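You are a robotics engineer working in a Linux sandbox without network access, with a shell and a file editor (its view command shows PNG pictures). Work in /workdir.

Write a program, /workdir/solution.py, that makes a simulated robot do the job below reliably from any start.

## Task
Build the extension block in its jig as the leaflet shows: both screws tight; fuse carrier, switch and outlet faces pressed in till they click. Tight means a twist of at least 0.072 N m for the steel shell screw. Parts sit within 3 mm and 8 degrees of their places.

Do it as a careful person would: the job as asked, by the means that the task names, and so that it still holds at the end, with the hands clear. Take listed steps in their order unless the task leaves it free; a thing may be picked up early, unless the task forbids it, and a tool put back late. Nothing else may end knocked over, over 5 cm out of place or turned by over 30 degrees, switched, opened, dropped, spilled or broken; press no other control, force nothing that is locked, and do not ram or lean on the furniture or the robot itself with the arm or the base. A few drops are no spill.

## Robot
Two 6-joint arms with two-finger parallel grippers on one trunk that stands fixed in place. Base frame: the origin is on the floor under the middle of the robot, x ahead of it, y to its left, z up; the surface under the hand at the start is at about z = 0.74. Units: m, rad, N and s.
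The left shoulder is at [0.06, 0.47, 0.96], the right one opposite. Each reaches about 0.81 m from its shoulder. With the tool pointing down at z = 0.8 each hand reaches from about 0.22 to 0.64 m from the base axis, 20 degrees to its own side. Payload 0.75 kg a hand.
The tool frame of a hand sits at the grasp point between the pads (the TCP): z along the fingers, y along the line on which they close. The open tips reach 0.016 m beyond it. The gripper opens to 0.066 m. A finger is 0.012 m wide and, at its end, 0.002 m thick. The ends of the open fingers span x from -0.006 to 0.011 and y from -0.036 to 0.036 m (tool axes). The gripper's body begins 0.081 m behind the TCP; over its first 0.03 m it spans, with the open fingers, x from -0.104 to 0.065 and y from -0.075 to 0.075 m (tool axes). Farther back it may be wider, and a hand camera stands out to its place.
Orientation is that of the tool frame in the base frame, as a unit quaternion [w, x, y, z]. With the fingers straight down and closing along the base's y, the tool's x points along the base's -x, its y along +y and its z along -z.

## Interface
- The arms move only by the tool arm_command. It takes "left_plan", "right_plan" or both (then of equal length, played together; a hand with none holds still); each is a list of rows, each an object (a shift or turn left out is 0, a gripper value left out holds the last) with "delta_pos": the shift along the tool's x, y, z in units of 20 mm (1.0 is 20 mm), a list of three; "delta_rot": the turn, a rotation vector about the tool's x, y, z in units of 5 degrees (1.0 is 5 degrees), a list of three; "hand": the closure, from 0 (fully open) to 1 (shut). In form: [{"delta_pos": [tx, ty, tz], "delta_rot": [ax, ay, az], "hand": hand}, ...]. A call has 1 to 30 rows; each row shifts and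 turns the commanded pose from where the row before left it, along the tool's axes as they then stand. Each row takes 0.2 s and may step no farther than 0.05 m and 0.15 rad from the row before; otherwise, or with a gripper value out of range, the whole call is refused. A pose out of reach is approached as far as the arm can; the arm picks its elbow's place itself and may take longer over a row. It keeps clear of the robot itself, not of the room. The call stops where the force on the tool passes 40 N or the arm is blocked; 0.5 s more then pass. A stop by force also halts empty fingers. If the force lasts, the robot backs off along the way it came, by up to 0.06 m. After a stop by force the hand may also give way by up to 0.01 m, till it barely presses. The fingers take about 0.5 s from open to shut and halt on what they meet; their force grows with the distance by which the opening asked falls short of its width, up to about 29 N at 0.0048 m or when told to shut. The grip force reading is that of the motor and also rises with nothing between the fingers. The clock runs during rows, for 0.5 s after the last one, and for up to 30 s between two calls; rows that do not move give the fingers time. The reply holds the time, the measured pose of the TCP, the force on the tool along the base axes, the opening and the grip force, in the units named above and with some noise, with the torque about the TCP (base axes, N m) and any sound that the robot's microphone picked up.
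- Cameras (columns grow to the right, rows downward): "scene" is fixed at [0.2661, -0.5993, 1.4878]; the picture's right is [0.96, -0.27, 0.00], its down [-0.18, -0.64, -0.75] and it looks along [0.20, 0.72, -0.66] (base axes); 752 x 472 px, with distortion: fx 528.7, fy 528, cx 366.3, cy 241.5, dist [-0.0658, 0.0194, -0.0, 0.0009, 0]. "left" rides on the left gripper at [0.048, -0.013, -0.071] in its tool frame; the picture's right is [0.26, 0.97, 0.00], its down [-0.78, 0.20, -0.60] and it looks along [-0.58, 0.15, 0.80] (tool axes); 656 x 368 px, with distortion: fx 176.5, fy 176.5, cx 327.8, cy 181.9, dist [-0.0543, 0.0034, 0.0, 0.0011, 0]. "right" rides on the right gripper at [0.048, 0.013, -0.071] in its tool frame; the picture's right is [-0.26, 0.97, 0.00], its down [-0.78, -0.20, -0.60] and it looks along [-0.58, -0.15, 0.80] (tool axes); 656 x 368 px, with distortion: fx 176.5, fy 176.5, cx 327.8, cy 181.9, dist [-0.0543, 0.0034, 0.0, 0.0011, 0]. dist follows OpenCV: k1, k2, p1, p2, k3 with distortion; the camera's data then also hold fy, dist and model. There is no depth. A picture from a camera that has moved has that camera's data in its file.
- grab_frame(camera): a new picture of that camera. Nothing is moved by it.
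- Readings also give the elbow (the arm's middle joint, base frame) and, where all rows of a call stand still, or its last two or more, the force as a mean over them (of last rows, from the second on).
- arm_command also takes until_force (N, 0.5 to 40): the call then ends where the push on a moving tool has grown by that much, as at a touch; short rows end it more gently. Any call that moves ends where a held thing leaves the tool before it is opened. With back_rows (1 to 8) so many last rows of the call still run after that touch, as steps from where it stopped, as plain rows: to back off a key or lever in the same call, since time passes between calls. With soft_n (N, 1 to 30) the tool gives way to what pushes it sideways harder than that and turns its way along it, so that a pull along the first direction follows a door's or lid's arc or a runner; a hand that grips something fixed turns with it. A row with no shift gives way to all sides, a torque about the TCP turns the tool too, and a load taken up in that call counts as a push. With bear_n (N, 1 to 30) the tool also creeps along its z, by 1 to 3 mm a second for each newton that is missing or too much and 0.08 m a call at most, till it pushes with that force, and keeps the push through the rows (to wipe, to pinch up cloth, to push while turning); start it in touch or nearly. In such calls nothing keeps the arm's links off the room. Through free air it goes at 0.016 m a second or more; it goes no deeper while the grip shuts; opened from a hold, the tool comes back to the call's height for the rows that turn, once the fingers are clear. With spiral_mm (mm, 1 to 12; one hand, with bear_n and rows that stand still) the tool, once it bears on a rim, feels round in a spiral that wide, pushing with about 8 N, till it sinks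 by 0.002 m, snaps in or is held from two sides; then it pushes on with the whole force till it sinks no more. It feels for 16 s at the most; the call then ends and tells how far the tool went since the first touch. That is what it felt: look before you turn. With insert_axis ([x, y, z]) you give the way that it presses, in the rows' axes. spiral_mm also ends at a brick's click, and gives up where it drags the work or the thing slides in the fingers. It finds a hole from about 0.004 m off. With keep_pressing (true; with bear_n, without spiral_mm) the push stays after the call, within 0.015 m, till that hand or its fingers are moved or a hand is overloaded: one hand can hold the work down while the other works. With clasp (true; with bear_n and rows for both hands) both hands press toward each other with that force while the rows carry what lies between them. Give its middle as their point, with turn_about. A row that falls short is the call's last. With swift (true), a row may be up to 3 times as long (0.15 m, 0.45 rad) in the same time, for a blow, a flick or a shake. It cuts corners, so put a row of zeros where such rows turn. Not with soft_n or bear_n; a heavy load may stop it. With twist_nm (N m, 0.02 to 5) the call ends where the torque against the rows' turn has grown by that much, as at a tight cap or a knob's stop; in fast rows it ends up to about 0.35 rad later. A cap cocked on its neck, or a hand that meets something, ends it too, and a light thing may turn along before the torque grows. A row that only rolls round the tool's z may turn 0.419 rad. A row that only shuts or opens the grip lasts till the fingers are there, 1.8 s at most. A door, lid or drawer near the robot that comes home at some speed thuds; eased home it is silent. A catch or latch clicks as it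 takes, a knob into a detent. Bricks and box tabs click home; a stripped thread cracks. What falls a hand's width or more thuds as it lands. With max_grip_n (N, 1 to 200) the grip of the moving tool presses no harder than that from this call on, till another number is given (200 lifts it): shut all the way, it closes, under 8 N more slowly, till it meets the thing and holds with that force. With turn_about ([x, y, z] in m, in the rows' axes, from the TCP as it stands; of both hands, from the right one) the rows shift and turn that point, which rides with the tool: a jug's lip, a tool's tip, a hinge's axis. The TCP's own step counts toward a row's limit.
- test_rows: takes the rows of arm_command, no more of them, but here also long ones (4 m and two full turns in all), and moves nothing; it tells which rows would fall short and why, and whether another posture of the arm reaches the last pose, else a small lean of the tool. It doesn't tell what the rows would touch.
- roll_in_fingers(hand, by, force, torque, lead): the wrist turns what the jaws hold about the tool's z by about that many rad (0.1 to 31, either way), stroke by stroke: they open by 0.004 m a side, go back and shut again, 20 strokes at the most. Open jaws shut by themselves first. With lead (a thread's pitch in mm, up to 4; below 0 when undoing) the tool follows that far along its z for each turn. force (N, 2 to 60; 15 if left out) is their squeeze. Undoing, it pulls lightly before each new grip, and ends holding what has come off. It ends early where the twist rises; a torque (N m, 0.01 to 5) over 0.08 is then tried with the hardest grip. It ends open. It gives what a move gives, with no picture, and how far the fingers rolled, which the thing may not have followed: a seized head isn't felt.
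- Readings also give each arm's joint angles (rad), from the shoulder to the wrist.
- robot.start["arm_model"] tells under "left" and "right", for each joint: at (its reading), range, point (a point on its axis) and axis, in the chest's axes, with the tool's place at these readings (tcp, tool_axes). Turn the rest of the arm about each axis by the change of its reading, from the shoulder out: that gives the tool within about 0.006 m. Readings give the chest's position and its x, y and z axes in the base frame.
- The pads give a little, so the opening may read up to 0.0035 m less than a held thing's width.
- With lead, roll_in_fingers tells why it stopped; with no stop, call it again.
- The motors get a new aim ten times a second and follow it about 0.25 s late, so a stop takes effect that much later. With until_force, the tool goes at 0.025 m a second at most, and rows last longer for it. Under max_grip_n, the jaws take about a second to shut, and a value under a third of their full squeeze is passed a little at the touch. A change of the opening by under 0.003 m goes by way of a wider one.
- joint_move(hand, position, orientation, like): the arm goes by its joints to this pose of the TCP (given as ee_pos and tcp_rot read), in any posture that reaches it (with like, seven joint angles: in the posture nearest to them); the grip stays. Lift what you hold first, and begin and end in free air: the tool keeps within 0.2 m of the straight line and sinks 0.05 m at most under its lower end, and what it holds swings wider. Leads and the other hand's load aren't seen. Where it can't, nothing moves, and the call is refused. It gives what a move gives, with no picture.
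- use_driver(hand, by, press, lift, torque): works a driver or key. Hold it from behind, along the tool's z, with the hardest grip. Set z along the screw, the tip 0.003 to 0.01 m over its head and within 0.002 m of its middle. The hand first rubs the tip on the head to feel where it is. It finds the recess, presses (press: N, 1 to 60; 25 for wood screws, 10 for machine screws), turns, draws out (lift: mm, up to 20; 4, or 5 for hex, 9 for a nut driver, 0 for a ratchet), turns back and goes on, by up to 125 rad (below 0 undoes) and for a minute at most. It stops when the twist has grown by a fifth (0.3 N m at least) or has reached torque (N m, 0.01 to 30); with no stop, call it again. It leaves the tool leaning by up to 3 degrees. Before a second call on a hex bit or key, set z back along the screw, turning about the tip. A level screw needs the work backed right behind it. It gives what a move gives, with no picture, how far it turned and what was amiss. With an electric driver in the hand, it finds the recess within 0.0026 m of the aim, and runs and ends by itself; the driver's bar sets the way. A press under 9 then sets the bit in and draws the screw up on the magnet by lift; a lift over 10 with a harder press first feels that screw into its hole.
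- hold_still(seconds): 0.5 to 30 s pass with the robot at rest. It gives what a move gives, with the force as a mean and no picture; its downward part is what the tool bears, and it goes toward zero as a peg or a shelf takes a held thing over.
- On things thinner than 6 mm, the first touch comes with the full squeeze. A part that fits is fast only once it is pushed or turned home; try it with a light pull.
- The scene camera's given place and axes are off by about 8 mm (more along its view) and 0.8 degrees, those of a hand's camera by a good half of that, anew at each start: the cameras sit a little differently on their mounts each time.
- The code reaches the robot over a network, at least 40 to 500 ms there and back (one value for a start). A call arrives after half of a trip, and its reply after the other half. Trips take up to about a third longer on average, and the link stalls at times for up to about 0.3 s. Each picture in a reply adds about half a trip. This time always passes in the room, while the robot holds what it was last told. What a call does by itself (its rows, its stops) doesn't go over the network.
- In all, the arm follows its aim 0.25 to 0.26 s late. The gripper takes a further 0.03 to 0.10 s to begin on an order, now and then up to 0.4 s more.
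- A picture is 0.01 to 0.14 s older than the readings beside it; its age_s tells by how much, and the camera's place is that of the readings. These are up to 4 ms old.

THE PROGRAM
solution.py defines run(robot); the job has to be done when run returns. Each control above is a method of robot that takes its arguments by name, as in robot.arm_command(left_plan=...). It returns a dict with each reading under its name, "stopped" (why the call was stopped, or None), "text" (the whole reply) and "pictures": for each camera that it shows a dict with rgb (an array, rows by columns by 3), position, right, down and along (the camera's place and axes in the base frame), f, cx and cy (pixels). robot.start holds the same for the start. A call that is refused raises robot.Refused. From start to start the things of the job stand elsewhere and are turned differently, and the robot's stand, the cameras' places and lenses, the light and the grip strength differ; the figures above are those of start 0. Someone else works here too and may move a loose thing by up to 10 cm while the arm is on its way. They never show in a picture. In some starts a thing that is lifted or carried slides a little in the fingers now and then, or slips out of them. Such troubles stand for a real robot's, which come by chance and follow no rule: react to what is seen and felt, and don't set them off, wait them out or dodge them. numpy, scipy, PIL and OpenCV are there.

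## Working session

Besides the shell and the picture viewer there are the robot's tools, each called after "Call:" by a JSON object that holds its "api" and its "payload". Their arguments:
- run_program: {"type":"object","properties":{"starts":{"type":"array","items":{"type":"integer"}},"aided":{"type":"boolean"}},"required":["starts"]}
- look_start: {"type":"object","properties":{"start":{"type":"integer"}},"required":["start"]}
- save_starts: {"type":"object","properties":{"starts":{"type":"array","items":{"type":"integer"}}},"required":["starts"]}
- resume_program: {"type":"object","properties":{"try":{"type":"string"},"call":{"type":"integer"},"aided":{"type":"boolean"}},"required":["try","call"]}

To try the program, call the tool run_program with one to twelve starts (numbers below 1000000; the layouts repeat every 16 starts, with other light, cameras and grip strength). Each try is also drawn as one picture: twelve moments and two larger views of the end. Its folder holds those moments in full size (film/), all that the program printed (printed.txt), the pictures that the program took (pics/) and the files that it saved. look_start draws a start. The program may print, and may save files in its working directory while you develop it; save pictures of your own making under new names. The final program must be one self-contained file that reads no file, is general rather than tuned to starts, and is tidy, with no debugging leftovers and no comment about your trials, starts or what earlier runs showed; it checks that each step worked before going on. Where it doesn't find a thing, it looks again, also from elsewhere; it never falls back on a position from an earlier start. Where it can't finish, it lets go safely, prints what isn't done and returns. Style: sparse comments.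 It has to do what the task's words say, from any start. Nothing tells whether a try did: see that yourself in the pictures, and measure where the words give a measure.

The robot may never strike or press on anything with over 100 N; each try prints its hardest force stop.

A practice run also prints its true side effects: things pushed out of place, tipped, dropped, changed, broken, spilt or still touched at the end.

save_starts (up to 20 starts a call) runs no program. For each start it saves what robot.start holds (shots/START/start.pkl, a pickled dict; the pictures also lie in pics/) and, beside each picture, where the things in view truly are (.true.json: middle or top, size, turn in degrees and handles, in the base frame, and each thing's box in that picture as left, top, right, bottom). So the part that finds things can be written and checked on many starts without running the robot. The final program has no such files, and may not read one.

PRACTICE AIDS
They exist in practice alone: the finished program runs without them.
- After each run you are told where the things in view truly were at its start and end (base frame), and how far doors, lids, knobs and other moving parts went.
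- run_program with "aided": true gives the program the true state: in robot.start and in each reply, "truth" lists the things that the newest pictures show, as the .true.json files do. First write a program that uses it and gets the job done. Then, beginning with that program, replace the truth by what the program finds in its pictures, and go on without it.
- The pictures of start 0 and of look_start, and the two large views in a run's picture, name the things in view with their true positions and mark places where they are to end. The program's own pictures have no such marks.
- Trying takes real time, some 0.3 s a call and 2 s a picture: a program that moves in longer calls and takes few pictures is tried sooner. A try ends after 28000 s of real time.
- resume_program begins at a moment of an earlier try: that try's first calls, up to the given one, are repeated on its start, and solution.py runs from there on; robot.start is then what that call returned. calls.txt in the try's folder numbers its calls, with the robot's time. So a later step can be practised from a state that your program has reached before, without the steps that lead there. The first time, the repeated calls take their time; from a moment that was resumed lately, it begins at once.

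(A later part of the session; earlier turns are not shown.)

```bash
cd /workdir; cat dev/exp7.py dev/aid.py dev/build.py dev/dry.py
```

```text
from lib import *
#AID
RNG=np.random.default_rng(3)
def f4(w): return (w*[1e3,1e3,1e3,1/DEG]).round(1).tolist()
class Lab(Assembly):
    def tz(self,arm):
        p=arm.part; p.T=arm.T@inv(p.grip); t=DEV.robot.true(p.kind,p.T); return round((t['foot_top_z'][0]-.752)*1e3-self.rimz,1),round((t['centre'][2]-.752)*1e3-self.rimz-p.kind.middle[2]*1e3,1),t['tilt']
    def isin(self,arm):
        z,c,t=self.tz(arm); k=arm.part.kind
        return c<{STRIP:-5.2,UPPER:-3.7,SLEEVE:-3}.get(k,-1.7) and t<(2.5 if k in(STRIP,UPPER) else 8)
    def by_truth(self,part,taken=()):
        t=DEV.robot.true(part.kind,part.T)
        if 0<=t['tilt']<3:
            R=rot(Z*t['yaw']*DEG); U=self.jig@inv(DEV.robot.jig())@pose(R,t['centre']-R@part.kind.middle); U[2,3]=self.jig[2,3]+t['foot_top_z'][0]-.752; part.place(U); return True
    def find(self,part,*a):
        kind=part.kind; M=self.jig@inv(DEV.robot.jig()); close=self.inspect(part.centre,30,3,(.12,.17))
        L=[apply(M,t['centre']) for t in DEV.robot.things if NAMES.get(t['name']) is kind]
        L=[c for c in L if all(norm((c-p.centre)[:2])>.008 for p in self.parts if p is not part and p.kind is kind)]
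        if not L: return super().find(part)
        spot=min(L,key=lambda c:norm(c-part.centre))
        if norm(spot-part.centre)>.03: close=self.inspect(spot,20,3,(.12,.17))
        part.T=shifted(part.T,spot-part.centre)
        if not self.by_truth(part):
            found=self.identify(kind,self.screened(kind,close,[p for p in self.parts if p is not part]),spot)
            if found: part.place(found.T); note('  find',found.worth,DEV.robot.err(kind,found.T)); [picture(v,[(kind.shape,found.T)],'find') for v in close]
    def state(self,F):
        T=inv(F.rim)@F.held(); return f4(F.place()),'t',(rotvec(T)[:2]/DEG).round(1).tolist()
    def trial(self,F,off,tag):
        arm=F.arm; self.hover(F); note('  hover',*self.state(F),'true',self.tz(arm))
        for again in range(2):
            F.steer(off); a=F.place(); F.land(); b=F.place(); fr=arm.reply[arm.side+'_ft_force']; ok=self.isin(arm)
            self.see_on_rim(F) if not ok and self.tz(arm)[1]>-1.2 else self.see(arm)
            note('PECK',F.kind.name,tag,again,'IN' if ok else 'no','off',f4(off),'from',f4(a),'read',f4(b),'seen',*self.state(F),'true',self.tz(arm),fr)
            if ok: return True
            if again or tag%2: break
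            F.lift(.0025); note('  lifted',*self.state(F),self.tz(arm))
        c=np.zeros(4); sign=1
        for t in (0,.5,1,1.5,1.7,1,.3,-.3,-.8,-1.3,-1.7,-2):
            sign=-sign; r=1.9*sign; F.stroke(c+(F.out*r+F.across*t)*MM); p=F.place()-c; ok=self.isin(arm)
            note('   stroke',r,t,'->',(np.array([p@F.out,p@F.across,p[2],p[3]/DEG/1e3])*1e3).round(1),'true',self.tz(arm),arm.reply[arm.side+'_ft_force'],'IN' if ok else '')
            if ok or self.tz(arm)[2]>9: break
        b=F.place(); self.see(arm); note('SCRUB',F.kind.name,tag,'IN' if ok else 'no','read',f4(b),'seen',*self.state(F),'true',self.tz(arm),DEV.robot.rel(F.part))
        return ok
    def press(self,F,forces):
        arm=F.arm; arm.sounds.clear(); n=arm.T; arm.relax()
        for f in forces:
            arm.move(shifted(n,Z*(arm.T[2,3]-n[2,3]-.002)),step=.001,force=-Z*f,fine=True)
            note('  press',f,f4(F.place()),self.tz(arm),arm.sounds,arm.reply[arm.side+'_ft_force'])
            if 'snap' in arm.sounds: break
        arm.relax(); arm.stay(1); self.see(arm); note('  pressed',*self.state(F))
    def put_in(self,part,seat,n):
        kind=part.kind; plan=self.fetch(part,seat); arm=plan.arm; self.carry(arm,plan.goal,kind.depth+.014)
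        if norm(rotvec(inv(seat)@plan.goal))>.1: part.grip=inv(seat)@plan.goal@part.grip
        F=Fitting(arm,self.jig@seat); self.rimz=(seat[2,3]+kind.depth)*1e3
        note('HOVER',kind.name,arm.side,arm.q,'tool',(inv(F.rim)@arm.T)[:3,:3].round(2).tolist(),*self.state(F),self.tz(arm)); checkpoint(self,'hover')
        assert self.tz(arm)[0]>3 or DRY,'hover height'
        for k in range(n+4):
            u=RNG.uniform(0,7); off=np.r_[np.cos(u),np.sin(u),0,0]*MM*(k%2)
            if k>n:
                t=DEV.robot.true(kind,F.held()); e=(apply(inv(DEV.robot.jig()@seat),t['centre'])-apply(inv(F.rim)@F.held(),kind.middle)); off=np.r_[-e[:2],0,0]; note('  aid',f4(off))
            ok=self.trial(F,off,k)
            if ok and k>=n-1: break
            F.lift(.006); note('  lifted',*self.state(F),self.tz(arm))
        assert ok or kind not in(STRIP,SWITCH) or DRY
        if not ok: raise Trouble('not in')
        self.press(F,(4,6,8,11,14,18) if kind in(FUSE,SWITCH) else (2,4) if kind is not FACE else (3,6,9))
        snapped='snap' in arm.sounds; self.let_go(arm); where=part.T; part.T=self.jig@seat; part.seat=seat
        if kind is SCREW: part.T=shifted(part.T,Z*(where[2,3]-part.T[2,3]))
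        self.rise(arm,.03); v=self.look(arm,True); picture(v,[(kind.shape,part.T)],'done'); note('DONE',kind.name,DEV.robot.rel(part))
        if kind is FACE and not snapped:
            R=arm.T[:3,:3]; T=pose(R,apply(part.T,[0,0,.0118+.004])-R@[.0034,0,.016]); arm.move(shifted(T,Z*.008),step=.005,opening=0); arm.trim(); arm.move(T,step=.002,fine=True); arm.sounds.clear()
            for f in(4,7,10,14,18,22):
                arm.move(shifted(T,-Z*.004),step=.001,force=-Z*f,fine=True); note('  top',f,(gap(T,arm.T)[:3]*1e3).round(1),DEV.robot.rel(part),arm.sounds)
                if 'snap' in arm.sounds: break
            self.rise(arm,.03); v=self.look(arm,True); picture(v,[(kind.shape,part.T)],'done'); note('DONE',kind.name,DEV.robot.rel(part))
    def tighten(self,part,torque):
        c=apply(self.jig@part.seat,[0,0,.016]); arm=min(self.arms.values(),key=lambda a:norm(c-SHOULDER[a.side]))
        R=min([self.jig[:3,:3]@downward(a) for a in np.arange(0,360,15)*DEG],key=lambda R:abs(inverse(arm.side,pose(R,c))[5]))
        T=pose(R,c+Z*.0015-R@[.0008,0,.016]); self.go(arm,inverse(arm.side,shifted(T,Z*.03)),.018,.012); arm.reset(); arm.stay(1); v=self.look(arm,True); picture(v,[(SCREW.shape,part.T)],'screw')
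        top=DEV.robot.true(SCREW,part.T)['foot_top_z'][1]-.752; T=shifted(T,Z*max(0,top-.0333-.003))
        self.lower(arm,T); note('at',(gap(T,arm.T)*1e3).round(1),arm.q,DEV.robot.rel(part)); checkpoint(self,'roll')
        arm.relax(); arm.stay(4,opening=0); note('grip',arm.width,(gap(T,arm.T)*1e3).round(1)); picture(arm.look(),[(SCREW.shape,part.T)],'screw')
        for by in (3,6,12,25,31,31,31):
            t=DEV.robot.now; r=arm.robot.roll_in_fingers(hand=arm.side,by=by,force=15,torque=torque,lead=self.lead); arm.read(r)
            note('rolled',by,f'{DEV.robot.now-t:.0f}s',(gap(T,arm.T)*1e3).round(1),arm.width,DEV.robot.rel(part)); picture(arm.look(),[(SCREW.shape,part.T)],'screw')
            if 'twist' in r['text'].split('chest axes')[-1] and DEV.robot.true(SCREW,part.T)['foot_top_z'][1]<.7865 or 'nothing' in r['text']: break
        arm.aim=arm.read_pose; arm.opening=.018; self.rise(arm,.04); arm.reset(); arm.stay(1)
        part.T=self.jig@part.seat; v=self.look(arm,True); picture(v,[(SCREW.shape,part.T)],'tight'); note('TIGHT',DEV.robot.rel(part))
    def install(self,kind,seat,n):
        for _ in range(3):
            part=min([p for p in self.parts if p.kind is kind and p.seat is None],key=lambda p:self.plan_seating(p,seat).cost+norm(p.centre-(self.jig@seat)[:3,3]))
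            try: self.put_in(part,seat,n); return True
            except Trouble as t:
                try: self.recover(part,t)
                except Trouble as t: note('TROUBLE again',t)
                n=1
DRY=False
def dry_patch():
    global DRY; DRY=True; Lab.isin=lambda s,a:RNG.random()<.3; Lab.tz=lambda s,a:(0,0,0)
def run(robot):
    S=resumed(robot,Lab,5,'/workdir/runs/011_start5/state/430.pkl'); S.lead=.7
    try:
        fails=0
        for kind in KINDS:
            if kind in(FUSE,SCREW): [S.find(p) for p in S.parts if p.kind is kind]
            for k,seat in enumerate(kind.seats[:2]):
                fails+=not S.install(kind,seat,(2 if kind is UPPER else 3) if k==0 else 1); checkpoint(S,f'{kind.name} {k}')
                assert fails<3
            if kind is SCREW:
                for k,p in enumerate([p for p in S.parts if p.kind is SCREW and p.seat is not None]): S.tighten(p,(.08,.12)[k])
    except Exception: note(traceback.format_exc())
import sys,time,pickle,traceback,os; sys.path.insert(0,'/workdir/dev')
np.set_printoptions(precision=3,suppress=True,linewidth=250)
NAMES={'grey cord sleeve':SLEEVE,'upper block shell':UPPER,'brass contact strip':STRIP,'blue fuse carrier':FUSE,'black mains switch':SWITCH,'steel shell screw':SCREW,'pink outlet face':FACE}
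DEV=Record(f=None,robot=None,n=0,S=None)
def short(x):
    if isinstance(x,(float,np.floating)): return round(float(x),2)
    if isinstance(x,(tuple,list)): return type(x)(short(y) for y in x)
    return x
def note(*a):
    if DEV.f is None: DEV.f=open('log.txt','w')
    print(f'[{getattr(DEV.robot,"n",0)} {getattr(DEV.robot,"now",0):.0f}s c{time.process_time():.0f}]',*[short(x) for x in a],file=DEV.f,flush=True)
def picture(v,items,tag):
    os.makedirs('dbg',exist_ok=True); w=copy.copy(v); w.cache={}; w.arm=None; w.rgb=None; w.range=None; w.mask=cv2.imencode('.png',(v.range==0).astype(np.uint8))[1]; w.side=v.arm.side; w.call=v.call=getattr(v,'call',DEV.robot.last)
    w.jig=DEV.S.jig; w.held=v.arm.part and (v.arm.part.kind.name,v.arm.part.grip); w.parts=[(p.kind.name,p.T,p.seat is not None) for p in DEV.S.parts]
    names={id(k.shape):n for n,k in NAMES.items()}; names.update({id(LOWER):'lower',id(CLOSED):'closed',id(MAT_SHAPE):'mat'})
    pickle.dump((vars(w),[(names.get(id(s)),T) for s,T in items]),open(f'dbg/{w.call:04d}_{tag}.pkl','wb'))
def start_id(robot):
    return min(range(16),key=lambda s:norm(np.array(pickle.load(open(f'/workdir/shots/{s}/start.pkl','rb'))['left_ee_pos'])-robot.start['left_ee_pos']))
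NOBODY=dict(centre=[0,0,0],tilt=-1,yaw=0,foot_top_z=[0,0],name='')
class Truth:
    def __init__(s,robot): s.r=robot; s.start=robot.start; s.Refused=robot.Refused; s.things=[]; s.n=0; s.now=0; s.last=0; s.add(robot.start); DEV.robot=s
    def __reduce__(s): return (str,('robot',))
    def add(s,r):
        new=r.get('truth') or []; s.now=r.get('time',s.now); s.new=new
        s.things=[t for t in s.things if not any(n['name']==t['name'] and (norm(np.subtract(n['centre'],t['centre']))<.02 or not any(w in t['name'] for w in('face','screw','strip','eye'))) for n in new)]+list(new)
    def __getattr__(s,name):
        if name.startswith('__'): raise AttributeError(name)
        def call(**kw):
            r=getattr(s.r,name)(**kw); s.n+=1; s.add(r)
            if name=='grab_frame': s.last=s.n
            tail=r['text'].split('chest axes')[-1].split('\n')[1:] if name!='grab_frame' else []
            if r.get('stopped') or tail: note('   >>',name,r.get('stopped') or '',' '.join(tail)[:400])
            return r
        return call
    def get(s,name): return [t for t in s.things if name in t['name']]
    def jig(s):
        t=s.get('lower block shell')
        return at(t[0]['centre'][0]*1e3,t[0]['centre'][1]*1e3,752,t[0]['yaw']*DEG) if t else DEV.S.jig
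    def true(s,kind,T):
        c=apply(s.jig()@inv(DEV.S.jig)@T,kind.middle)
        return min([t for t in s.new if NAMES.get(t['name']) is kind] or [t for t in s.things if NAMES.get(t['name']) is kind] or [NOBODY],key=lambda t:norm(t['centre']-c))
    def err(s,kind,T):
        t=s.true(kind,T); U=s.jig()@inv(DEV.S.jig)@T
        if t is NOBODY: return ''
        return f"err {((apply(U,kind.middle)-t['centre'])*1e3).round(0)} tilt {np.arccos(np.clip(T[2,2],-1,1))/DEG:.0f}/{t['tilt']} yaw {yaw_of(U)/DEG:.0f}/{t['yaw']}"
    def rel(s,part):
        "true place of a part relative to the lower shell"
        t=s.true(part.kind,part.T); J=s.jig()
        return f"true {(apply(inv(J),t['centre'])*1e3).round(0)} yaw {t['yaw']-yaw_of(J)/DEG:.0f} tilt {t['tilt']} z {[round((z-.752)*1e3) for z in t['foot_top_z']]}"
def checkpoint(S,tag):
    os.makedirs('state',exist_ok=True)
    d=dict(jig=S.jig,home=S.home,parts=[(p.kind.name,p.T,p.seat,p.grip) for p in S.parts],
           arms={h:{**{k:v for k,v in vars(a).items() if k not in('robot','reply','masks','part')},'part':a.part and S.parts.index(a.part)} for h,a in S.arms.items()})
    pickle.dump(d,open(f'state/{DEV.robot.n}.pkl','wb')); note('CHECKPOINT',tag)
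def restore(S,path):
    d=pickle.load(open(path,'rb')); S.jig,S.home=d['jig'],d['home']; S.parts=[]
    for n,T,seat,grip in d['parts']:
        k=[k for k in KINDS if k.name==n][0]; p=Part(k,T); p.T=T; p.grip=grip; p.seat=None if seat is None else min(k.seats,key=lambda s:norm((s-seat)[:3,3])); S.parts.append(p)
    for h,v in d['arms'].items():
        a=S.arms[h]; vars(a).update(v); a.part=None if v['part'] is None else S.parts[v['part']]; a.masks={}; a.view()
def resumed(robot,cls,first,state):
    from rec import Rec
    robot=Truth(Rec(robot)); robot.start=pickle.load(open(f'/workdir/shots/{first}/start.pkl','rb')); S=DEV.S=cls(robot); restore(S,state)
    r=robot.hold_still(seconds=.5)
    for a in S.arms.values(): a.read(r)
    return S
import glob,sys
src=''.join(open(f).read() for f in sorted(glob.glob('/workdir/src/[0-9]*.py')))
open('/workdir/dev/lib.py','w').write(src.rstrip()+'\n')
if len(sys.argv)>1:
    extra='' if sys.argv[1]=='final' else '\n\n'+open(f'/workdir/dev/{sys.argv[1]}.py').read().replace('#AID',open('/workdir/dev/aid.py').read()).replace('from lib import *','')
    open('/workdir/solution.py','w').write(src.rstrip()+'\n'+extra)
import os; os.environ['OMP_NUM_THREADS']='1'
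import sys; sys.path.insert(0,'/workdir'); sys.path.insert(0,'/workdir/dev')
import solution, pickle, json, numpy as np
from solution import *
from scipy.spatial.transform import Rotation as Ro
NM={'grey cord sleeve':SLEEVE,'upper block shell':UPPER,'brass contact strip':STRIP,'blue fuse carrier':FUSE,'black mains switch':SWITCH,'steel shell screw':SCREW,'pink outlet face':FACE}
def truth(n):
    import glob
    from rec import calls
    T=[t for c in('scene','left','right') for t in json.load(open(f'/workdir/shots/{n}/pics/000_{c}.true.json'))['things']]
    f=f'/workdir/dev/data/truth{n}.json'
    if os.path.exists(f): T=json.load(open(f))
    return list({(t['name'],tuple(t['centre'])):t for t in T}.values())
def frame_local(name):
    f=sys._getframe(1)
    while f and name not in f.f_locals: f=f.f_back
    return f and f.f_locals[name]
class Fake:
    Refused=KeyError
    def __init__(s,n):
        s.start=pickle.load(open(f'/workdir/shots/{n}/start.pkl','rb')); s.t=0; s.n=0; s.p=0; s.start['truth']=truth(n)
        s.T={h:quaternion_pose(s.start[h+'_ee_pos'],s.start[h+'_tcp_rot']) for h in SHOULDER}; s.w={h:.066 for h in SHOULDER}
        s.M={h:inv(s.T[h])@camera_pose(s.start['pictures'][h]) for h in SHOULDER}; s.S=None
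    def reply(s,text=''):
        r=dict(s.start,pictures={},stopped=None,time=s.t,text='chest axes'+text); s.n+=1
        for h,T in s.T.items():
            if s.S: a=s.S.arms[h]; T=forward(h,inverse(h,T)-a.friction(a.goal)-a.lag)
            r[h+'_ee_pos']=T[:3,3].tolist(); r[h+'_tcp_rot']=np.roll(Ro.from_matrix(T[:3,:3]).as_quat(),1).tolist(); r[h+'_gripper_width']=s.w[h]
        return r
    def arm_command(s,**k):
        for h in SHOULDER:
            for r in k.get(h+'_plan',[]):
                assert norm(r['delta_pos'])*.02<=.05 and norm(r['delta_rot'])*5*DEG<=.15
                s.T[h]=s.T[h]@pose(rot(np.array(r['delta_rot'])*5*DEG),np.array(r['delta_pos'])*.02); s.t+=.2
                if 'hand' in r: s.w[h]=.066*(1-r['hand'])
                if r.get('hand')==1 and sys._getframe(1).f_code.co_name: s.w[h]=getattr(frame_local('plan'),'width',0)-.001
        s.t+=.5; return s.reply('\nheard: snap' if sys._getframe(5).f_code.co_name in('press','push') or sys._getframe(4).f_code.co_name in('press','push') else '')
    def grab_frame(s,camera):
        r=s.reply(); s.p+=1; p=dict(s.start['pictures'][camera])
        if camera!='scene': C=quaternion_pose(r[camera+'_ee_pos'],r[camera+'_tcp_rot'])@s.M[camera]; p.update(position=C[:3,3].tolist(),right=C[:3,0].tolist(),down=C[:3,1].tolist(),along=C[:3,2].tolist())
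        r['pictures']={camera:p}; return r
    def joint_move(s,hand,position,orientation,like=None): s.T[hand]=quaternion_pose(position,orientation); return s.reply()
    def hold_still(s,seconds): return s.reply()
    def roll_in_fingers(s,**k): return s.reply('\nthe twist at the wrist rose')
def fake_scan(S):
    f.S=S; T=f.start['truth']; t=([t for t in T if t['name']=='extension block work board']+[dict(centre=[.505,.045],yaw=-90)])[0]
    S.jig=S.home=at(t['centre'][0]*1e3,t['centre'][1]*1e3,752,t['yaw']*DEG)@at(0,45)
    for a in S.arms.values():
        a.view(); S.go(a,inverse(a.side,PARKED[a.side]))
        for _ in S.tour_half(a): S.views.append(a.look())
def fake_detect(S,kind,views,others,count,*a):
    out=[]
    for t in f.start['truth']:
        if NM.get(t['name']) is kind:
            R=rot(Z*t['yaw']*DEG)@rot((Y if kind is SCREW else X)*t['tilt']*DEG); out.append(Record(T=pose(R,t['centre']-R@kind.middle),worth=1.1 if t['tilt']<3 else .9,flat=True,score=.7,colour=.5))
    return out
def fake_identify(S,kind,views,spot,loose=False):
    p=min([p for p in S.parts if p.kind is kind],key=lambda p:norm(p.centre-spot)); return Record(T=p.T,worth=1,flat=True,score=.7,colour=.5)
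real_fit=solution.fit
def fake_fit(shapes,T,*a,**k): r=real_fit(shapes,T,*a,**k); r.T=T; r.score=.75; return r
if __name__=='__main__':
    Survey.scan=fake_scan; Finder.detect=fake_detect; Finder.identify=fake_identify; solution.fit=fake_fit; solution.find_mat=lambda v:Record(T=f.S.jig,score=.7); solution.agreement=lambda *a:(.5,.5); Handling.check_hold=lambda *a:None
    solution.edge_match=lambda shape,T,views,shifts,*a:-norm(shifts)
    if hasattr(solution,'Lab') and hasattr(solution.Lab,'tz'): solution.Lab.tz=lambda s,arm:(0,0)
    if hasattr(solution,'dry_patch'): solution.dry_patch()
    os.chdir("/tmp"); f=Fake(int(sys.argv[1]))
    if hasattr(solution,"resumed"):
        real=solution.resumed
        def resumed(robot,cls,first,state):
            d=pickle.load(open(state,"rb")); f.T={h:v["read_pose"] for h,v in d["arms"].items()}; f.S=real(robot,cls,first,state); return f.S
        solution.resumed=resumed
    solution.run(f); print('time',f.t,'calls',f.n,'pics',f.p)
```

```bash
cd /workdir; ls runs dev dev/data; grep -l spiral dev/*.py src_old_010/* 2>/dev/null; for r in runs/*; do n=$(grep -c spiral $r/calls.txt 2>/dev/null); echo $r $n $(wc -l < $r/calls.txt); done
```

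```text
dev:
C25.pkl
S7_0.pkl
S7_11.pkl
S7_2.pkl
S7_3.pkl
S7_7.pkl
S7_9.pkl
S8_0.pkl
S8_11.pkl
S8_2.pkl
S8_3.pkl
S8_9.pkl
V1.pkl
V_005_start13.pkl
V_005_start14.pkl
V_005_start2.pkl
V_006_start9.pkl
__pycache__
a1.py
a2.py
a3.py
a4.py
a5.py
a6.py
a7.py
a8.py
a9.py
aid.py
aimlog.py
ba.py
build.py
c1.py
cam.py
crop.py
d1.py
d2.py
d4.py
d5.py
d6.py
data
dbg.py
dry.py
exp1.py
exp2.py
exp3.py
exp4.py
exp5.py
exp6.py
exp7.py
f1.py
f2.py
f3.py
f4.py
fitlib.py
g1.py
g2.py
g3.py
h1.py
h2.py
h3.py
h4.py
h5.py
h6.py
j1.py
j2.py
k1.py
k2.py
k3.py
k4.py
k5.py
k6.py
k7.py
kin.py
lib.py
m1.py
m2.py
m3.py
m4.py
m5.py
m6.py
mkdata.py
models.py
mont.py
o1.txt
o2.txt
qlog.py
rec.py
s1.py
show.py
t1.py
t2.py
t3.py
t4.out
t4.py
v1.py
z.py
zz.py

dev/data:
007_start0.pkl
007_start11.pkl
007_start2.pkl
007_start3.pkl
007_start7.pkl
007_start9.pkl
008_start0.pkl
008_start1.pkl
008_start10.pkl
008_start11.pkl
008_start2.pkl
008_start3.pkl
008_start5.pkl
008_start9.pkl
009_start1.pkl
009_start10.pkl
009_start3.pkl
009_start5.pkl
010_start14.pkl
010_start2.pkl
010_start4.pkl
010_start5.pkl
truth0.json
truth1.json
truth10.json
truth11.json
truth14.json
truth2.json
truth3.json
truth4.json
truth5.json
truth7.json
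truth9.json

runs:
002_start1
003_start0
004_start14
004_start9
005_start13
005_start14
005_start2
006_start0
006_start14
006_start2
006_start9
007_start0
007_start11
007_start2
007_start3
007_start7
007_start9
008_start0
008_start1
008_start10
008_start11
008_start2
008_start3
008_start5
008_start9
009_start1
009_start10
009_start3
009_start5
010_start14
010_start2
010_start4
010_start5
011_start12
011_start13
011_start15
011_start2
011_start5
011_start6
011_start8
012_start5
013_start5
014_start5
dev/exp4.py
runs/002_start1
runs/003_start0 0 21
runs/004_start14 0 92
runs/004_start9 0 92
runs/005_start13 0 127
runs/005_start14 0 127
runs/005_start2 0 127
runs/006_start0 0 132
runs/006_start14 0 94
runs/006_start2 0 86
runs/006_start9 0 74
runs/007_start0 0 35
runs/007_start11 0 36
runs/007_start2 0 34
runs/007_start3 0 34
runs/007_start7 0 35
runs/007_start9 0 36
runs/008_start0 0 89
runs/008_start1 0 57
runs/008_start10 0 50
runs/008_start11 0 67
runs/008_start2 0 117
runs/008_start3 0 90
runs/008_start5 0 50
runs/008_start9 0 108
runs/009_start1 0 83
runs/009_start10 0 74
runs/009_start3 0 56
runs/009_start5 0 77
runs/010_start14 0 502
runs/010_start2 0 498
runs/010_start4 0 772
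runs/010_start5 0 787
runs/011_start12 0 166
runs/011_start13 0 895
runs/011_start15 0 410
runs/011_start2 0 935
runs/011_start5 0 1084
runs/011_start6 0 396
runs/011_start8 0 345
runs/012_start5 0 1509
runs/013_start5 0 446
runs/014_start5 0 755bash: runs/002_start1/calls.txt: No such file or directory
```

```bash
cd /workdir; cut -c1-260 runs/014_start5/log.txt | grep -v "look\|steer" | head -120
```

```text
[1 1146s c2] plan contact strip 0.36
[1 1146s c2] pick contact strip left cost 0.36 0.36 tilt 0.16 q [-0.561  0.525  1.825  0.003  0.79   0.99 ]
[6 1158s c3]   refit contact strip 1.13 0.52 0.78 [-0.6 -0.8 -0.2 -0.5 -2.8  1.6] err [ 1. -1.  0.] tilt 0/0 yaw 90/-90.0
[10 1165s c3]   at [-0.9  0.2  0.   0.7  4.1  4.3]
[11 1167s c3]   width 2.7 [-0.7  0.  -0.1  2.1  5.4  7.2]
[17 1180s c4]   held contact strip [0.47 0.4  0.43 0.16 0.23] [-0.2 -0.1  0.2  0.3  6.4  0.7] tilt 0.58 1
[17 1180s c4] HOVER contact strip left [-0.814  0.788  1.23   0.001  1.117 -2.408] tool [[1.0, 0.01, 0.0], [0.01, -1.0, 0.0], [0.0, -0.0, -1.0]] [0.8, -1.6, 11.6, 0.5] t [0.3, -0.5] (10.8, 11.5, 1)
[17 1180s c4] CHECKPOINT hover
[21 1184s c4]   held contact strip [0.44 0.34 0.38 0.2  0.28] [-0.8 -0.   0.2 -1.1 -0.7  1.7] tilt 0.47 0
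[21 1184s c4]   hover [-2.1, -1.9, 0.3, -0.3] t [-0.5, 0.2] true (0.8, 0.5, 0)
[31 1195s c4]   held contact strip [0.48 0.39 0.37 0.25 0.3 ] [ -0.    0.    0.1  -5.  -12.4   0.8] tilt 0.59 1
[31 1195s c4] PECK contact strip 0 0 IN off [0.0, 0.0, 0.0, 0.0] from [-1.1, -1.2, -3.1, -0.0] read [-0.8, -0.8, -6.6, -0.2] seen [-1.5, -1.2, -6.9, -0.3] t [0.6, -0.2] true (-6.2, -6.5, 1) [3.6, -4.5, 9.0]
[34 1199s c4]   lifted [-0.4, -0.2, 1.8, -0.4] t [1.8, -1.5] (0.8, 2.5, 3)
[38 1203s c5]   held contact strip [0.46 0.34 0.41 0.19 0.24] [  0.1   0.    0.3  -0.2 -22.7   1.6] tilt 1.16 1
[38 1203s c5]   hover [-2.0, -1.8, 1.4, -0.0] t [-0.2, 1.2] true (1.8, 2.5, 1)
[49 1216s c5]   held contact strip [0.49 0.42 0.32 0.25 0.29] [-0.2 -0.   0.1 -2.4 -4.3 -0.4] tilt 1.94 2
[49 1216s c5] PECK contact strip 1 0 IN off [-0.1, 1.0, 0.0, 0.0] from [0.7, -0.1, -1.5, 0.0] read [-0.6, -0.5, -7.4, 0.0] seen [-1.8, -0.7, -7.3, 0.1] t [2.0, 0.2] true (-6.2, -6.5, 2) [2.1, -2.0, 7.9]
[51 1218s c5]   lifted [0.3, 0.5, 1.3, 0.0] t [3.3, -1.3] (0.8, 2.5, 4)
[55 1222s c5]   held contact strip [0.48 0.38 0.42 0.19 0.31] [-0.  -0.   0.1  1.6 -5.4  1.1] tilt 0.55 0
[55 1222s c5]   hover [-2.8, -2.5, -0.4, -0.0] t [-0.3, 0.4] true (0.8, 1.5, 0)
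[65 1233s c6]   held contact strip [0.52 0.44 0.38 0.27 0.3 ] [ 0.  -0.1  0.2 -3.7 -3.8  1.3] tilt 0.72 2
[65 1233s c6] PECK contact strip 2 0 IN off [0.0, -0.0, 0.0, 0.0] from [-0.5, -0.5, -3.9, -0.0] read [-2.0, -1.1, -7.6, -0.1] seen [-1.8, -0.9, -7.5, -0.3] t [0.6, -0.2] true (-6.2, -6.5, 2) [2.9, -3.3, 8.3]
[66 1235s c6]   press 2 [-1.4, -0.6, -7.5, -0.3] (-6.2, -6.5, 2) [] [-0.2, 0.4, 10.0]
[67 1236s c6]   press 4 [-0.7, -0.3, -7.7, -0.3] (-6.2, -6.5, 2) [] [0.3, -1.3, 13.3]
[69 1238s c6]   held contact strip [0.48 0.4  0.32 0.25 0.32] [ 0.1  0.   0.  -2.7  1.1 -2.1] tilt 1.65 2
[69 1238s c6]   pressed [-0.8, -0.6, -7.6, -0.1] t [1.3, -1.1]
[73 1243s c6] DONE contact strip true [-38.  10.  12.] yaw 180 tilt 0 z [3, 22]
[73 1243s c6] CHECKPOINT contact strip 0
[73 1243s c6] plan contact strip 0.36
[73 1243s c6] pick contact strip left cost 0.36 0.36 tilt 0.44 q [-0.513  0.606  1.669  0.004  0.86   1.037]
[78 1259s c7]   refit contact strip 0.99 0.46 0.67 [-2.2 -0.8 -0.2 -0.  -1.6 -1.1] err [ 1. -1.  0.] tilt 1/8 yaw 90/-90.0
[82 1265s c7]   at [-1.3  1.  -0.7  2.9  5.9  1.9]
[83 1267s c7]   width 2.7 [-0.8  2.3 -0.   4.  -1.2  1.8]
[89 1280s c7]   held contact strip [0.46 0.38 0.39 0.16 0.22] [-0.   0.1  0.1  2.  -2.6  1.9] tilt 0.25 0
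[89 1280s c7] HOVER contact strip left [-0.841  0.75   1.297 -0.001  1.089 -2.434] tool [[1.0, 0.01, 0.01], [0.01, -1.0, 0.0], [0.01, -0.0, -1.0]] [0.2, -0.7, 13.8, 0.3] t [0.3, 0.1] (12.8, 13.5, 0)
[89 1280s c7] CHECKPOINT hover
[93 1284s c8]   held contact strip [0.45 0.37 0.36 0.23 0.25] [0.1 0.  0.1 0.2 1.8 1.3] tilt 0.23 0
[93 1284s c8]   hover [0.6, 0.4, 7.2, -0.4] t [0.2, 0.1] true (6.8, 7.5, 0)
[102 1294s c8]   on rim 0.45 [-0.1 -0.2  0.1  1.8  2.   3.9]
[102 1294s c8] PECK contact strip 0 0 no off [-0.0, -0.0, 0.0, 0.0] from [3.1, 2.7, 5.9, -0.1] read [0.7, 0.3, 0.0, -0.1] seen [0.8, 0.2, 0.1, 0.1] t [0.3, -0.2] true (-0.2, 0.5, 1) [-6.0, 5.8, 4.6]
[105 1298s c8]   lifted [-0.1, 0.2, 3.0, 0.1] t [0.8, -0.6] (1.8, 3.5, 2)
[116 1309s c8]   held contact strip [0.52 0.47 0.37 0.27 0.29] [-0.1  0.   0.  -2.1 -0.6  1.7] tilt 1.01 1
[116 1309s c8] PECK contact strip 0 1 IN off [-0.0, -0.0, 0.0, 0.0] from [-0.1, -0.1, 1.1, -0.1] read [-1.7, -1.7, -6.6, 0.1] seen [-0.2, -0.9, -6.8, -0.0] t [0.9, -0.5] true (-6.2, -6.5, 1) [1.5, -1.3, 4.3]
[117 1312s c8]   press 2 [-0.0, -0.7, -6.8, -0.0] (-6.2, -6.5, 1) [] [0.2, 0.8, 8.3]
[118 1313s c8]   press 4 [0.3, -0.4, -7.0, -0.0] (-6.2, -6.5, 1) [] [-0.9, 0.0, 13.3]
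[120 1314s c8]   held contact strip [0.5  0.43 0.36 0.28 0.33] [ -0.    0.2  -0.1  -3.5 -17.6  -4.2] tilt 0.88 1
[120 1314s c8]   pressed [0.1, -0.8, -6.6, 0.2] t [0.9, 0.2]
[124 1319s c9] DONE contact strip true [-38.  -9.  12.] yaw 180 tilt 0 z [3, 22]
[124 1319s c9] CHECKPOINT contact strip 1
[124 1319s c9] plan switch 0.15
[124 1319s c9] pick switch right cost 0.15 0.03 tilt 7.5 q [ 0.897  0.82   1.255 -0.023  1.196 -0.155]
[129 1331s c9]   refit switch 1.24 0.42 0.72 [  6.9   5.7  -0.2  -0.1   0.8 -11. ] err [-1. -1. -1.] tilt 0/0 yaw -121/-122.0
[133 1336s c10]   refit switch 1.23 0.43 0.72 [  0.3   0.4  -0.3   1.6  -0.7 -26.2] err [-0. -0. -1.] tilt 0/0 yaw -122/-122.0
[136 1341s c10]   at [-0.5 -0.6 -0.1  3.5 -5.3 -1.4]
[137 1342s c10]   width 25.1 [-1.2 -0.2 -1.3  4.2 -2.5 -1.6]
[143 1356s c10]   held switch [0.42 0.43 0.33 0.32 0.22 0.34 0.23 0.24] [  0.2   0.4   0.6  -1.3 137.    6.3] tilt 7.76 1
[143 1356s c10] HOVER switch right [0.884 0.922 0.978 0.084 1.142 2.403] tool [[-0.99, -0.0, -0.13], [-0.01, 1.0, 0.01], [0.13, 0.01, -0.99]] [-1.4, 0.5, 11.4, -0.1] t [0.4, 7.9] (12.4, 12.6, 1)
[143 1356s c10] CHECKPOINT hover
[147 1360s c11]   held switch [0.37 0.4  0.4  0.33 0.35 0.31 0.38 0.28] [  1.7   0.    0.1   2.9 117.7  -3.6] tilt 5.94 8
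[147 1360s c11]   hover [-1.7, -0.8, 0.9, -0.1] t [-0.1, 6.0] true (0.4, 1.6, 8)
[156 1370s c11]   on rim 0.56 [ 0.4  1.5  2.1 -3.8 -1.3  0.7]
[156 1370s c11] PECK switch 0 0 no off [0.0, 0.0, 0.0, 0.0] from [0.8, -0.2, -1.3, -0.0] read [0.1, 0.3, -2.2, 0.0] seen [-1.4, 0.7, -0.1, 0.1] t [0.7, 5.6] true (-1.6, -0.4, 8) [-0.6, -0.6, 6.2]
[158 1373s c11]   lifted [-0.1, -0.6, 3.4, 0.1] t [0.8, 5.6] (1.4, 2.6, 8)
[167 1382s c11]   on rim 0.55 [-0.   0.2 -0.6 13.6  2.4  3.2]
[167 1382s c11] PECK switch 0 1 no off [0.0, 0.0, 0.0, 0.0] from [-0.8, 0.6, 1.4, -0.0] read [-1.4, 0.6, 0.6, 0.0] seen [-1.6, 0.6, 0.0, 0.2] t [1.3, 6.8] true (-1.6, -0.4, 8) [-7.6, -11.1, 5.3]
[168 1384s c11]    stroke -1.9 0 -> [ 0.5  0.6 -0.3 -0.1] true (-1.6, -0.4, 8) [10.1, 12.8, 6.6] 
[169 1385s c11]    stroke 1.9 0.5 -> [ 0.8  0.9 -0.3 -0. ] true (-1.6, -0.4, 8) [-6.1, -8.0, 7.1] 
[170 1387s c11]    stroke -1.9 1 -> [ 0.6  1.1 -0.3 -0.1] true (-1.6, -0.4, 8) [-0.9, -1.1, 4.9] 
[171 1388s c11]    stroke 1.9 1.5 -> [ 1.7  1.3 -0.4 -0. ] true (-1.6, -0.4, 8) [1.0, -0.8, 7.2] 
[172 1390s c11]    stroke -1.9 1.7 -> [ 1.1  1.6 -0.4 -0. ] true (-1.6, -0.4, 8) [6.2, 6.3, 6.5] 
[173 1391s c11]    stroke 1.9 1 -> [ 2.2  1.6 -0.5  0.1] true (-2.6, -0.4, 8) [0.9, 2.6, 9.2] 
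[174 1392s c11]    stroke -1.9 0.3 -> [ 0.8  1.5 -0.  -0.1] true (-1.6, -0.4, 8) [-6.5, -6.6, 4.2] 
[175 1394s c11]    stroke 1.9 -0.3 -> [ 1.8  0.9 -0.1  0.3] true (-2.6, -0.4, 9) [-3.0, -3.9, 7.5] 
[176 1396s c11]    stroke -1.9 -0.8 -> [ 0.7  0.9 -0.2 -0. ] true (-2.6, -0.4, 9) [-6.1, -6.6, 3.6] 
[177 1397s c11]    stroke 1.9 -1.3 -> [ 1.8  0.   0.2 -0.2] true (-2.6, -0.4, 9) [-6.7, -7.7, 7.2] 
[178 1398s c11]    stroke -1.9 -1.7 -> [ 0.6 -0.3  0.   0.1] true (-2.6, 0.6, 10) [-7.7, -9.2, 4.1] 
[179 1398s c12]   held switch [0.5  0.35 0.28 0.28 0.16 0.35 0.28 0.19] [ 1.   0.1  0.   0.7 47.3 -2.6] tilt 8.1 10
[179 1398s c12] SCRUB switch 0 no read [-0.2, 0.6, 0.0, 0.1] seen [-2.1, -0.3, 0.1, 0.1] t [2.7, 7.8] true (-2.6, 0.6, 10) true [61. -1. 26.] yaw 178 tilt 10 z [7, 44]
[182 1403s c12]   lifted [-5.7, 2.5, 9.1, 0.1] t [3.5, 9.0] (6.4, 8.6, 9)
[186 1407s c12]   held switch [0.4  0.25 0.26 0.28 0.22 0.35 0.28 0.13] [  0.   -0.   -0.9   0.2 -18.9  -0.2] tilt 1.84 18
[186 1407s c12]   hover [-0.9, -7.9, 6.1, 1.6] t [0.8, -1.5] true (3.4, 6.6, 18)
[195 1416s c12]   on rim 0.48 [ 0.1  0.8 -0.   9.8  1.2  3.7]
[195 1416s c12] PECK switch 1 0 no off [-1.0, 0.1, 0.0, 0.0] from [-1.7, 1.3, 9.6, -0.1] read [0.0, -0.2, -0.4, 0.1] seen [-0.8, -0.1, -0.4, 0.3] t [3.6, -1.1] true (-3.6, -0.4, 18) [7.5, 11.8, 6.9]
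[196 1419s c12]    stroke -1.9 0 -> [ 0.3  0.6 -0.4  0.3] true (-3.6, -0.4, 19) [8.0, 10.7, 6.6] 
[197 1419s c13]   held switch [0.52 0.32 0.37 0.21 0.21 0.36 0.27 0.16] [ 0.5 -0.  -0.7  0.1  7.2 -2. ] tilt 4.09 19
[197 1419s c13] SCRUB switch 1 no read [-0.6, -0.3, -0.4, 0.3] seen [-1.4, -0.3, 0.4, 0.5] t [3.8, -1.0] true (-3.6, -0.4, 19) true [60. -2. 25.] yaw 177 tilt 19 z [6, 44]
[200 1423s c13]   lifted [-4.8, 2.5, 10.0, 0.5] t [4.6, 0.2] (5.4, 9.6, 18)
[204 1426s c13]   held switch [0.43 0.22 0.23 0.14 0.11 0.34 0.29 0.18] [ 0.2  0.  -0.3 -1.  -1.9  2. ] tilt 0.61 16
[204 1426s c13]   hover [-1.8, -5.8, 6.9, 0.7] t [0.2, 0.5] true (3.4, 5.6, 16)
[207 1429s c13]   on rim 0.53 [ 0.1 -0.4 -2.4 42.1  6.8  4.1]
[207 1429s c13] PECK switch 2 0 no off [-0.0, -0.0, 0.0, 0.0] from [-1.8, 1.2, 6.5, 0.1] read [-1.5, 1.0, 2.4, 0.1] seen [-1.1, 1.1, -0.0, 0.3] t [1.8, 3.7] true (-1.6, 0.6, 16) [8.9, 13.8, 2.9]
[209 1432s c13]   lifted [-1.1, 7.8, 10.9, -0.4] t [2.5, 4.9] (9.4, 11.6, 15)
[218 1442s c14]   on rim 0.23 [-1.  -4.4 -4.7 -1.6 -1.4 -1.5]
[218 1442s c14] PECK switch 2 1 no off [-0.0, -0.0, 0.0, 0.0] from [-3.3, 2.1, 15.7, -0.0] read [-1.0, -0.5, 4.5, -0.3] seen [3.4, -1.5, -0.2, -0.4] t [-0.2, 6.3] true (3.4, 5.6, 13) [-8.9, -7.8, 1.7]
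[219 1444s c14]    stroke -1.9 0 -> [-3.7 -0.5 -5.9 -0.4] true (-2.6, -0.4, 12) [11.5, 16.8, 0.4] 
[220 1444s c14]   held switch [0.23 0.31 0.28 0.29 0.25 0.31 0.23 0.24] [ 1.  -0.1  2.2 -0.4 43.7  0.7] tilt 9.67 12
[220 1444s c14] SCRUB switch 2 no read [3.2, -2.0, -5.9, -0.4] seen [1.7, -2.0, -8.0, -0.4] t [-0.4, 9.8] true (-2.6, -0.4, 12) true [61. -1. 25.] yaw 178 tilt 12 z [7, 43]
[222 1447s c14]   lifted [3.5, 7.1, 13.8, -1.2] t [0.8, 11.7] (19.4, 21.6, 10)
[226 1453s c14]   held switch [0.27 0.26 0.2  0.2  0.27 0.27 0.17 0.12] [ 0.1 -0.  -0.2 -0.3  8.6  2.2] tilt 1.95 21
[226 1453s c14]   hover [21.6, -7.1, 11.2, -0.6] t [-0.6, 1.9] true (16.4, 19.6, 21)
[235 1463s c14]   on rim 0.27 [ -0.3  -1.3  -0.7 -16.6  -0.7  -2.4]
[235 1463s c14] PECK switch 3 0 no off [0.4, 0.9, 0.0, 0.0] from [-0.5, 3.0, 12.0, -0.5] read [1.8, 2.7, 1.4, -0.7] seen [3.1, 2.5, 0.6, -0.8] t [1.0, 7.5] true (6.4, 8.6, 14) [5.8, 9.9, 0.4]
[236 1465s c14]    stroke -1.9 0 -> [-4.1  0.1 -7.4 -0.6] true (-0.6, 1.6, 14) [11.3, 18.3, -1.4] 
[237 1465s c15]   held switch [0.33 0.21 0.19 0.2  0.23 0.22 0.24 0.1 ] [ 0.6  0.  -0.2  0.7 46.9 -0.9] tilt 10.57 14
[237 1465s c15] SCRUB switch 3 no read [3.1, -2.7, -7.4, -0.6] seen [1.4, -2.5, -7.5, -0.5] t [-0.5, 10.6] true (-0.6, 1.6, 14) true [61. -1. 27.] yaw 178 tilt 14 z [9, 45]
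[239 1468s c15]   lifted [0.9, 8.2, 11.3, -1.3] t [1.0, 12.6] (17.4, 19.6, 12)
[239 1468s c15]   aid [-1.6, -0.1, 0.0, 0.0]
[243 1474s c15]   held switch [0.35 0.26 0.3  0.22 0.3  0.27 0.2  0.12] [ -0.2   0.   -0.1   0.  -19.9   1.7] tilt 0.67 22
[243 1474s c15]   hover [27.6, -7.7, 15.9, -0.7] t [-0.3, 0.6] true (23.4, 25.6, 22)
[254 1487s c15]   on rim 0.48 [ 0.9  6.9  7.  43.1  0.2  1.7]
[254 1487s c15] PECK switch 4 0 no off [-1.6, -0.1, 0.0, 0.0] from [-5.0, 2.4, 14.3, -0.1] read [2.3, 2.0, -7.2, -0.8] seen [-4.5, 3.0, -0.2, -0.7] t [0.5, 11.8] true (-0.6, 1.6, 14) [8.5, 13.6, 3.4]
[256 1490s c15]   lifted [-4.2, 8.0, 10.1, -1.2] t [1.3, 13.2] (9.4, 11.6, 12)
[265 1499s c16]   on rim 0.29 [-0.7 -3.6 -6.2  7.3  3.8  2.3]
[265 1499s c16] PECK switch 4 1 no off [-1.6, -0.1, 0.0, 0.0] from [-6.4, 2.3, 18.0, 0.1] read [-4.2, 2.2, 6.8, -0.2] seen [-0.5, 1.4, 0.6, -0.1] t [-1.7, 15.1] true (5.4, 7.6, 11) [3.3, 5.7, 3.8]
[266 1501s c16]    stroke -1.9 0 -> [-2.   2.9 -5.9 -0.3] true (-0.6, 1.6, 11) [-2.1, -0.6, -3.0] 
[267 1501s c16]   held switch [0.26 0.26 0.3  0.27 0.19 0.23 0.22 0.08] [  1.1   0.1   0.   -0.7 -88.3   0.6] tilt 10.41 11
[267 1501s c16] SCRUB switch 4 no read [-0.3, -3.5, -5.9, -0.3] seen [0.5, -3.2, -6.7, -0.3] t [-2.9, 10.2] true (0.4, 2.6, 11) true [62. -1. 28.] yaw 179 tilt 11 z [10, 46]
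[269 1504s c16]   lifted [2.4, 5.1, 10.6, -1.1] t [-1.6, 12.2] (16.4, 18.6, 9)
[269 1504s c16]   aid [-3.3, -2.5, 0.0, 0.0]
[273 1509s c16]   held switch [0.29 0.22 0.21 0.31 0.18 0.25 0.2  0.16] [  0.4  -0.2  -0.1   2.1 238.9  -3.9] tilt 15.29 19
```

```bash
cd /workdir; grep -n spiral dev/exp4.py | cut -c1-400; grep -l spiral runs/*/log.txt runs/*/printed.txt 2>/dev/null; head -5 runs/014_start5/calls.txt | cut -c1-300; ls runs/014_start5; cat dev/rec.py; cat dev/d6.py
```

```text
46:    def spiral(self,part,plan,seat):
49:        arm.send([arm.aim]*10,bear_n=8,spiral_mm=3,insert_axis=(-arm.T[2,:3]).tolist()); self.resync=True
79:            if k%3==2 or name=='spiral': S=self.see(part,plan,'again')
104:                trials=['peck','corner','corner','scrub','scrub','spiral'] if kind in(STRIP,SLEEVE) else ['peck','corner','scrub'] if kind in(SWITCH,FUSE) else []
runs/010_start14/log.txt
runs/010_start2/log.txt
runs/010_start4/log.txt
runs/010_start5/log.txt
1 3.9 s arm_command
2 9.9 s arm_command
3 10.2 s grab_frame
4 14.6 s arm_command
5 14.9 s grab_frame
calls.pkl
calls.txt
dbg
film
film.png
log.txt
pics
printed.txt
solution.py
state
"""dev: records every call of a run; replays it offline"""
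import pickle,os,time,copy,glob,cv2
class Rec:
    def __init__(s,robot):
        s.r=robot; s.start=robot.start; s.Refused=robot.Refused; s.n=0; s.f=open('calls.pkl','wb'); s.put('start',{},robot.start); s.t=time.process_time()
    def put(s,name,kw,r):
        r=dict(r)
        if r.get('pictures'): r['pictures']={k:dict(p,rgb=cv2.imencode('.png',p['rgb'])[1]) for k,p in r['pictures'].items()}
        pickle.dump((name,kw,r),s.f); s.f.flush()
    def __getattr__(s,name):
        def call(**kw):
            r=getattr(s.r,name)(**kw); s.n+=1; s.put(name,kw,r); return r
        return call
    def __reduce__(s): return (str,('robot',))
def calls(run):
    f=open(f'/workdir/runs/{run}/calls.pkl','rb'); out=[]
    while True:
        try: out.append(pickle.load(f))
        except (EOFError,pickle.UnpicklingError): return out
def unpack(r):
    if r.get('pictures'): r=dict(r,pictures={k:dict(p,rgb=cv2.imdecode(p['rgb'],1)) for k,p in r['pictures'].items()})
    return r
class End(BaseException): pass
class Replay:
    Refused=KeyError
    def __init__(s,run,stop=10**9): s.L=calls(run); s.start=unpack(s.L[0][2]); s.n=0; s.stop=stop
    def __getattr__(s,name):
        if name.startswith('__'): raise AttributeError(name)
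        def call(**kw):
            s.n+=1
            if s.n>=min(len(s.L),s.stop): raise End('end')
            if s.L[s.n][0]!=name or set(kw)!=set(s.L[s.n][1]): raise End(f'diverged at {s.n}: {name} vs {s.L[s.n][0]}')
            return unpack(s.L[s.n][2])
        return call
    def __reduce__(s): return (str,('robot',))
from dbg import *
from rec import *
np.set_printoptions(precision=0,suppress=True,linewidth=200,formatter={'float':lambda x:f'{x:4.0f}'})
run,side=sys.argv[1],sys.argv[2]; R=[tuple(map(int,a.split('-'))) for a in sys.argv[3:]]
L=calls(run); A=None; q0=None; sg=np.array([-1,1,1,-1,1,-1]) if side=='left' else np.ones(6)
for n,(name,kw,r) in enumerate(L):
    if side+'_ee_pos' not in r: continue
    T=quaternion_pose(r[side+'_ee_pos'],r[side+'_tcp_rot']); A0=A
    if name=='joint_move' and kw['hand']==side: A=T
    elif side+'_plan' in kw and A is not None:
        for row in kw[side+'_plan']: A=A@pose(rot(np.array(row['delta_rot'])*5*DEG),np.array(row['delta_pos'])*.02)
    else: continue
    ja=np.array(r[side+'_joint angles']); q=ja[[0,1,3,4,5,6]]*sg; dq=(inverse(side,A)-q)*1e3
    if any(a<=n<b for a,b in R): print(f'{n:3d}',name[:3],f"{len(kw.get(side+'_plan',[])):2d}",'dcmd',(inverse(side,A)-inverse(side,A0))*1e3,'mv',(q-q0)*1e3,'dq',dq,'inv-ja',(inverse(side,T)-q)*1e3,ja[2],r[side+'_ft_force'],r[side+'_torque'])
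    q0=q
```

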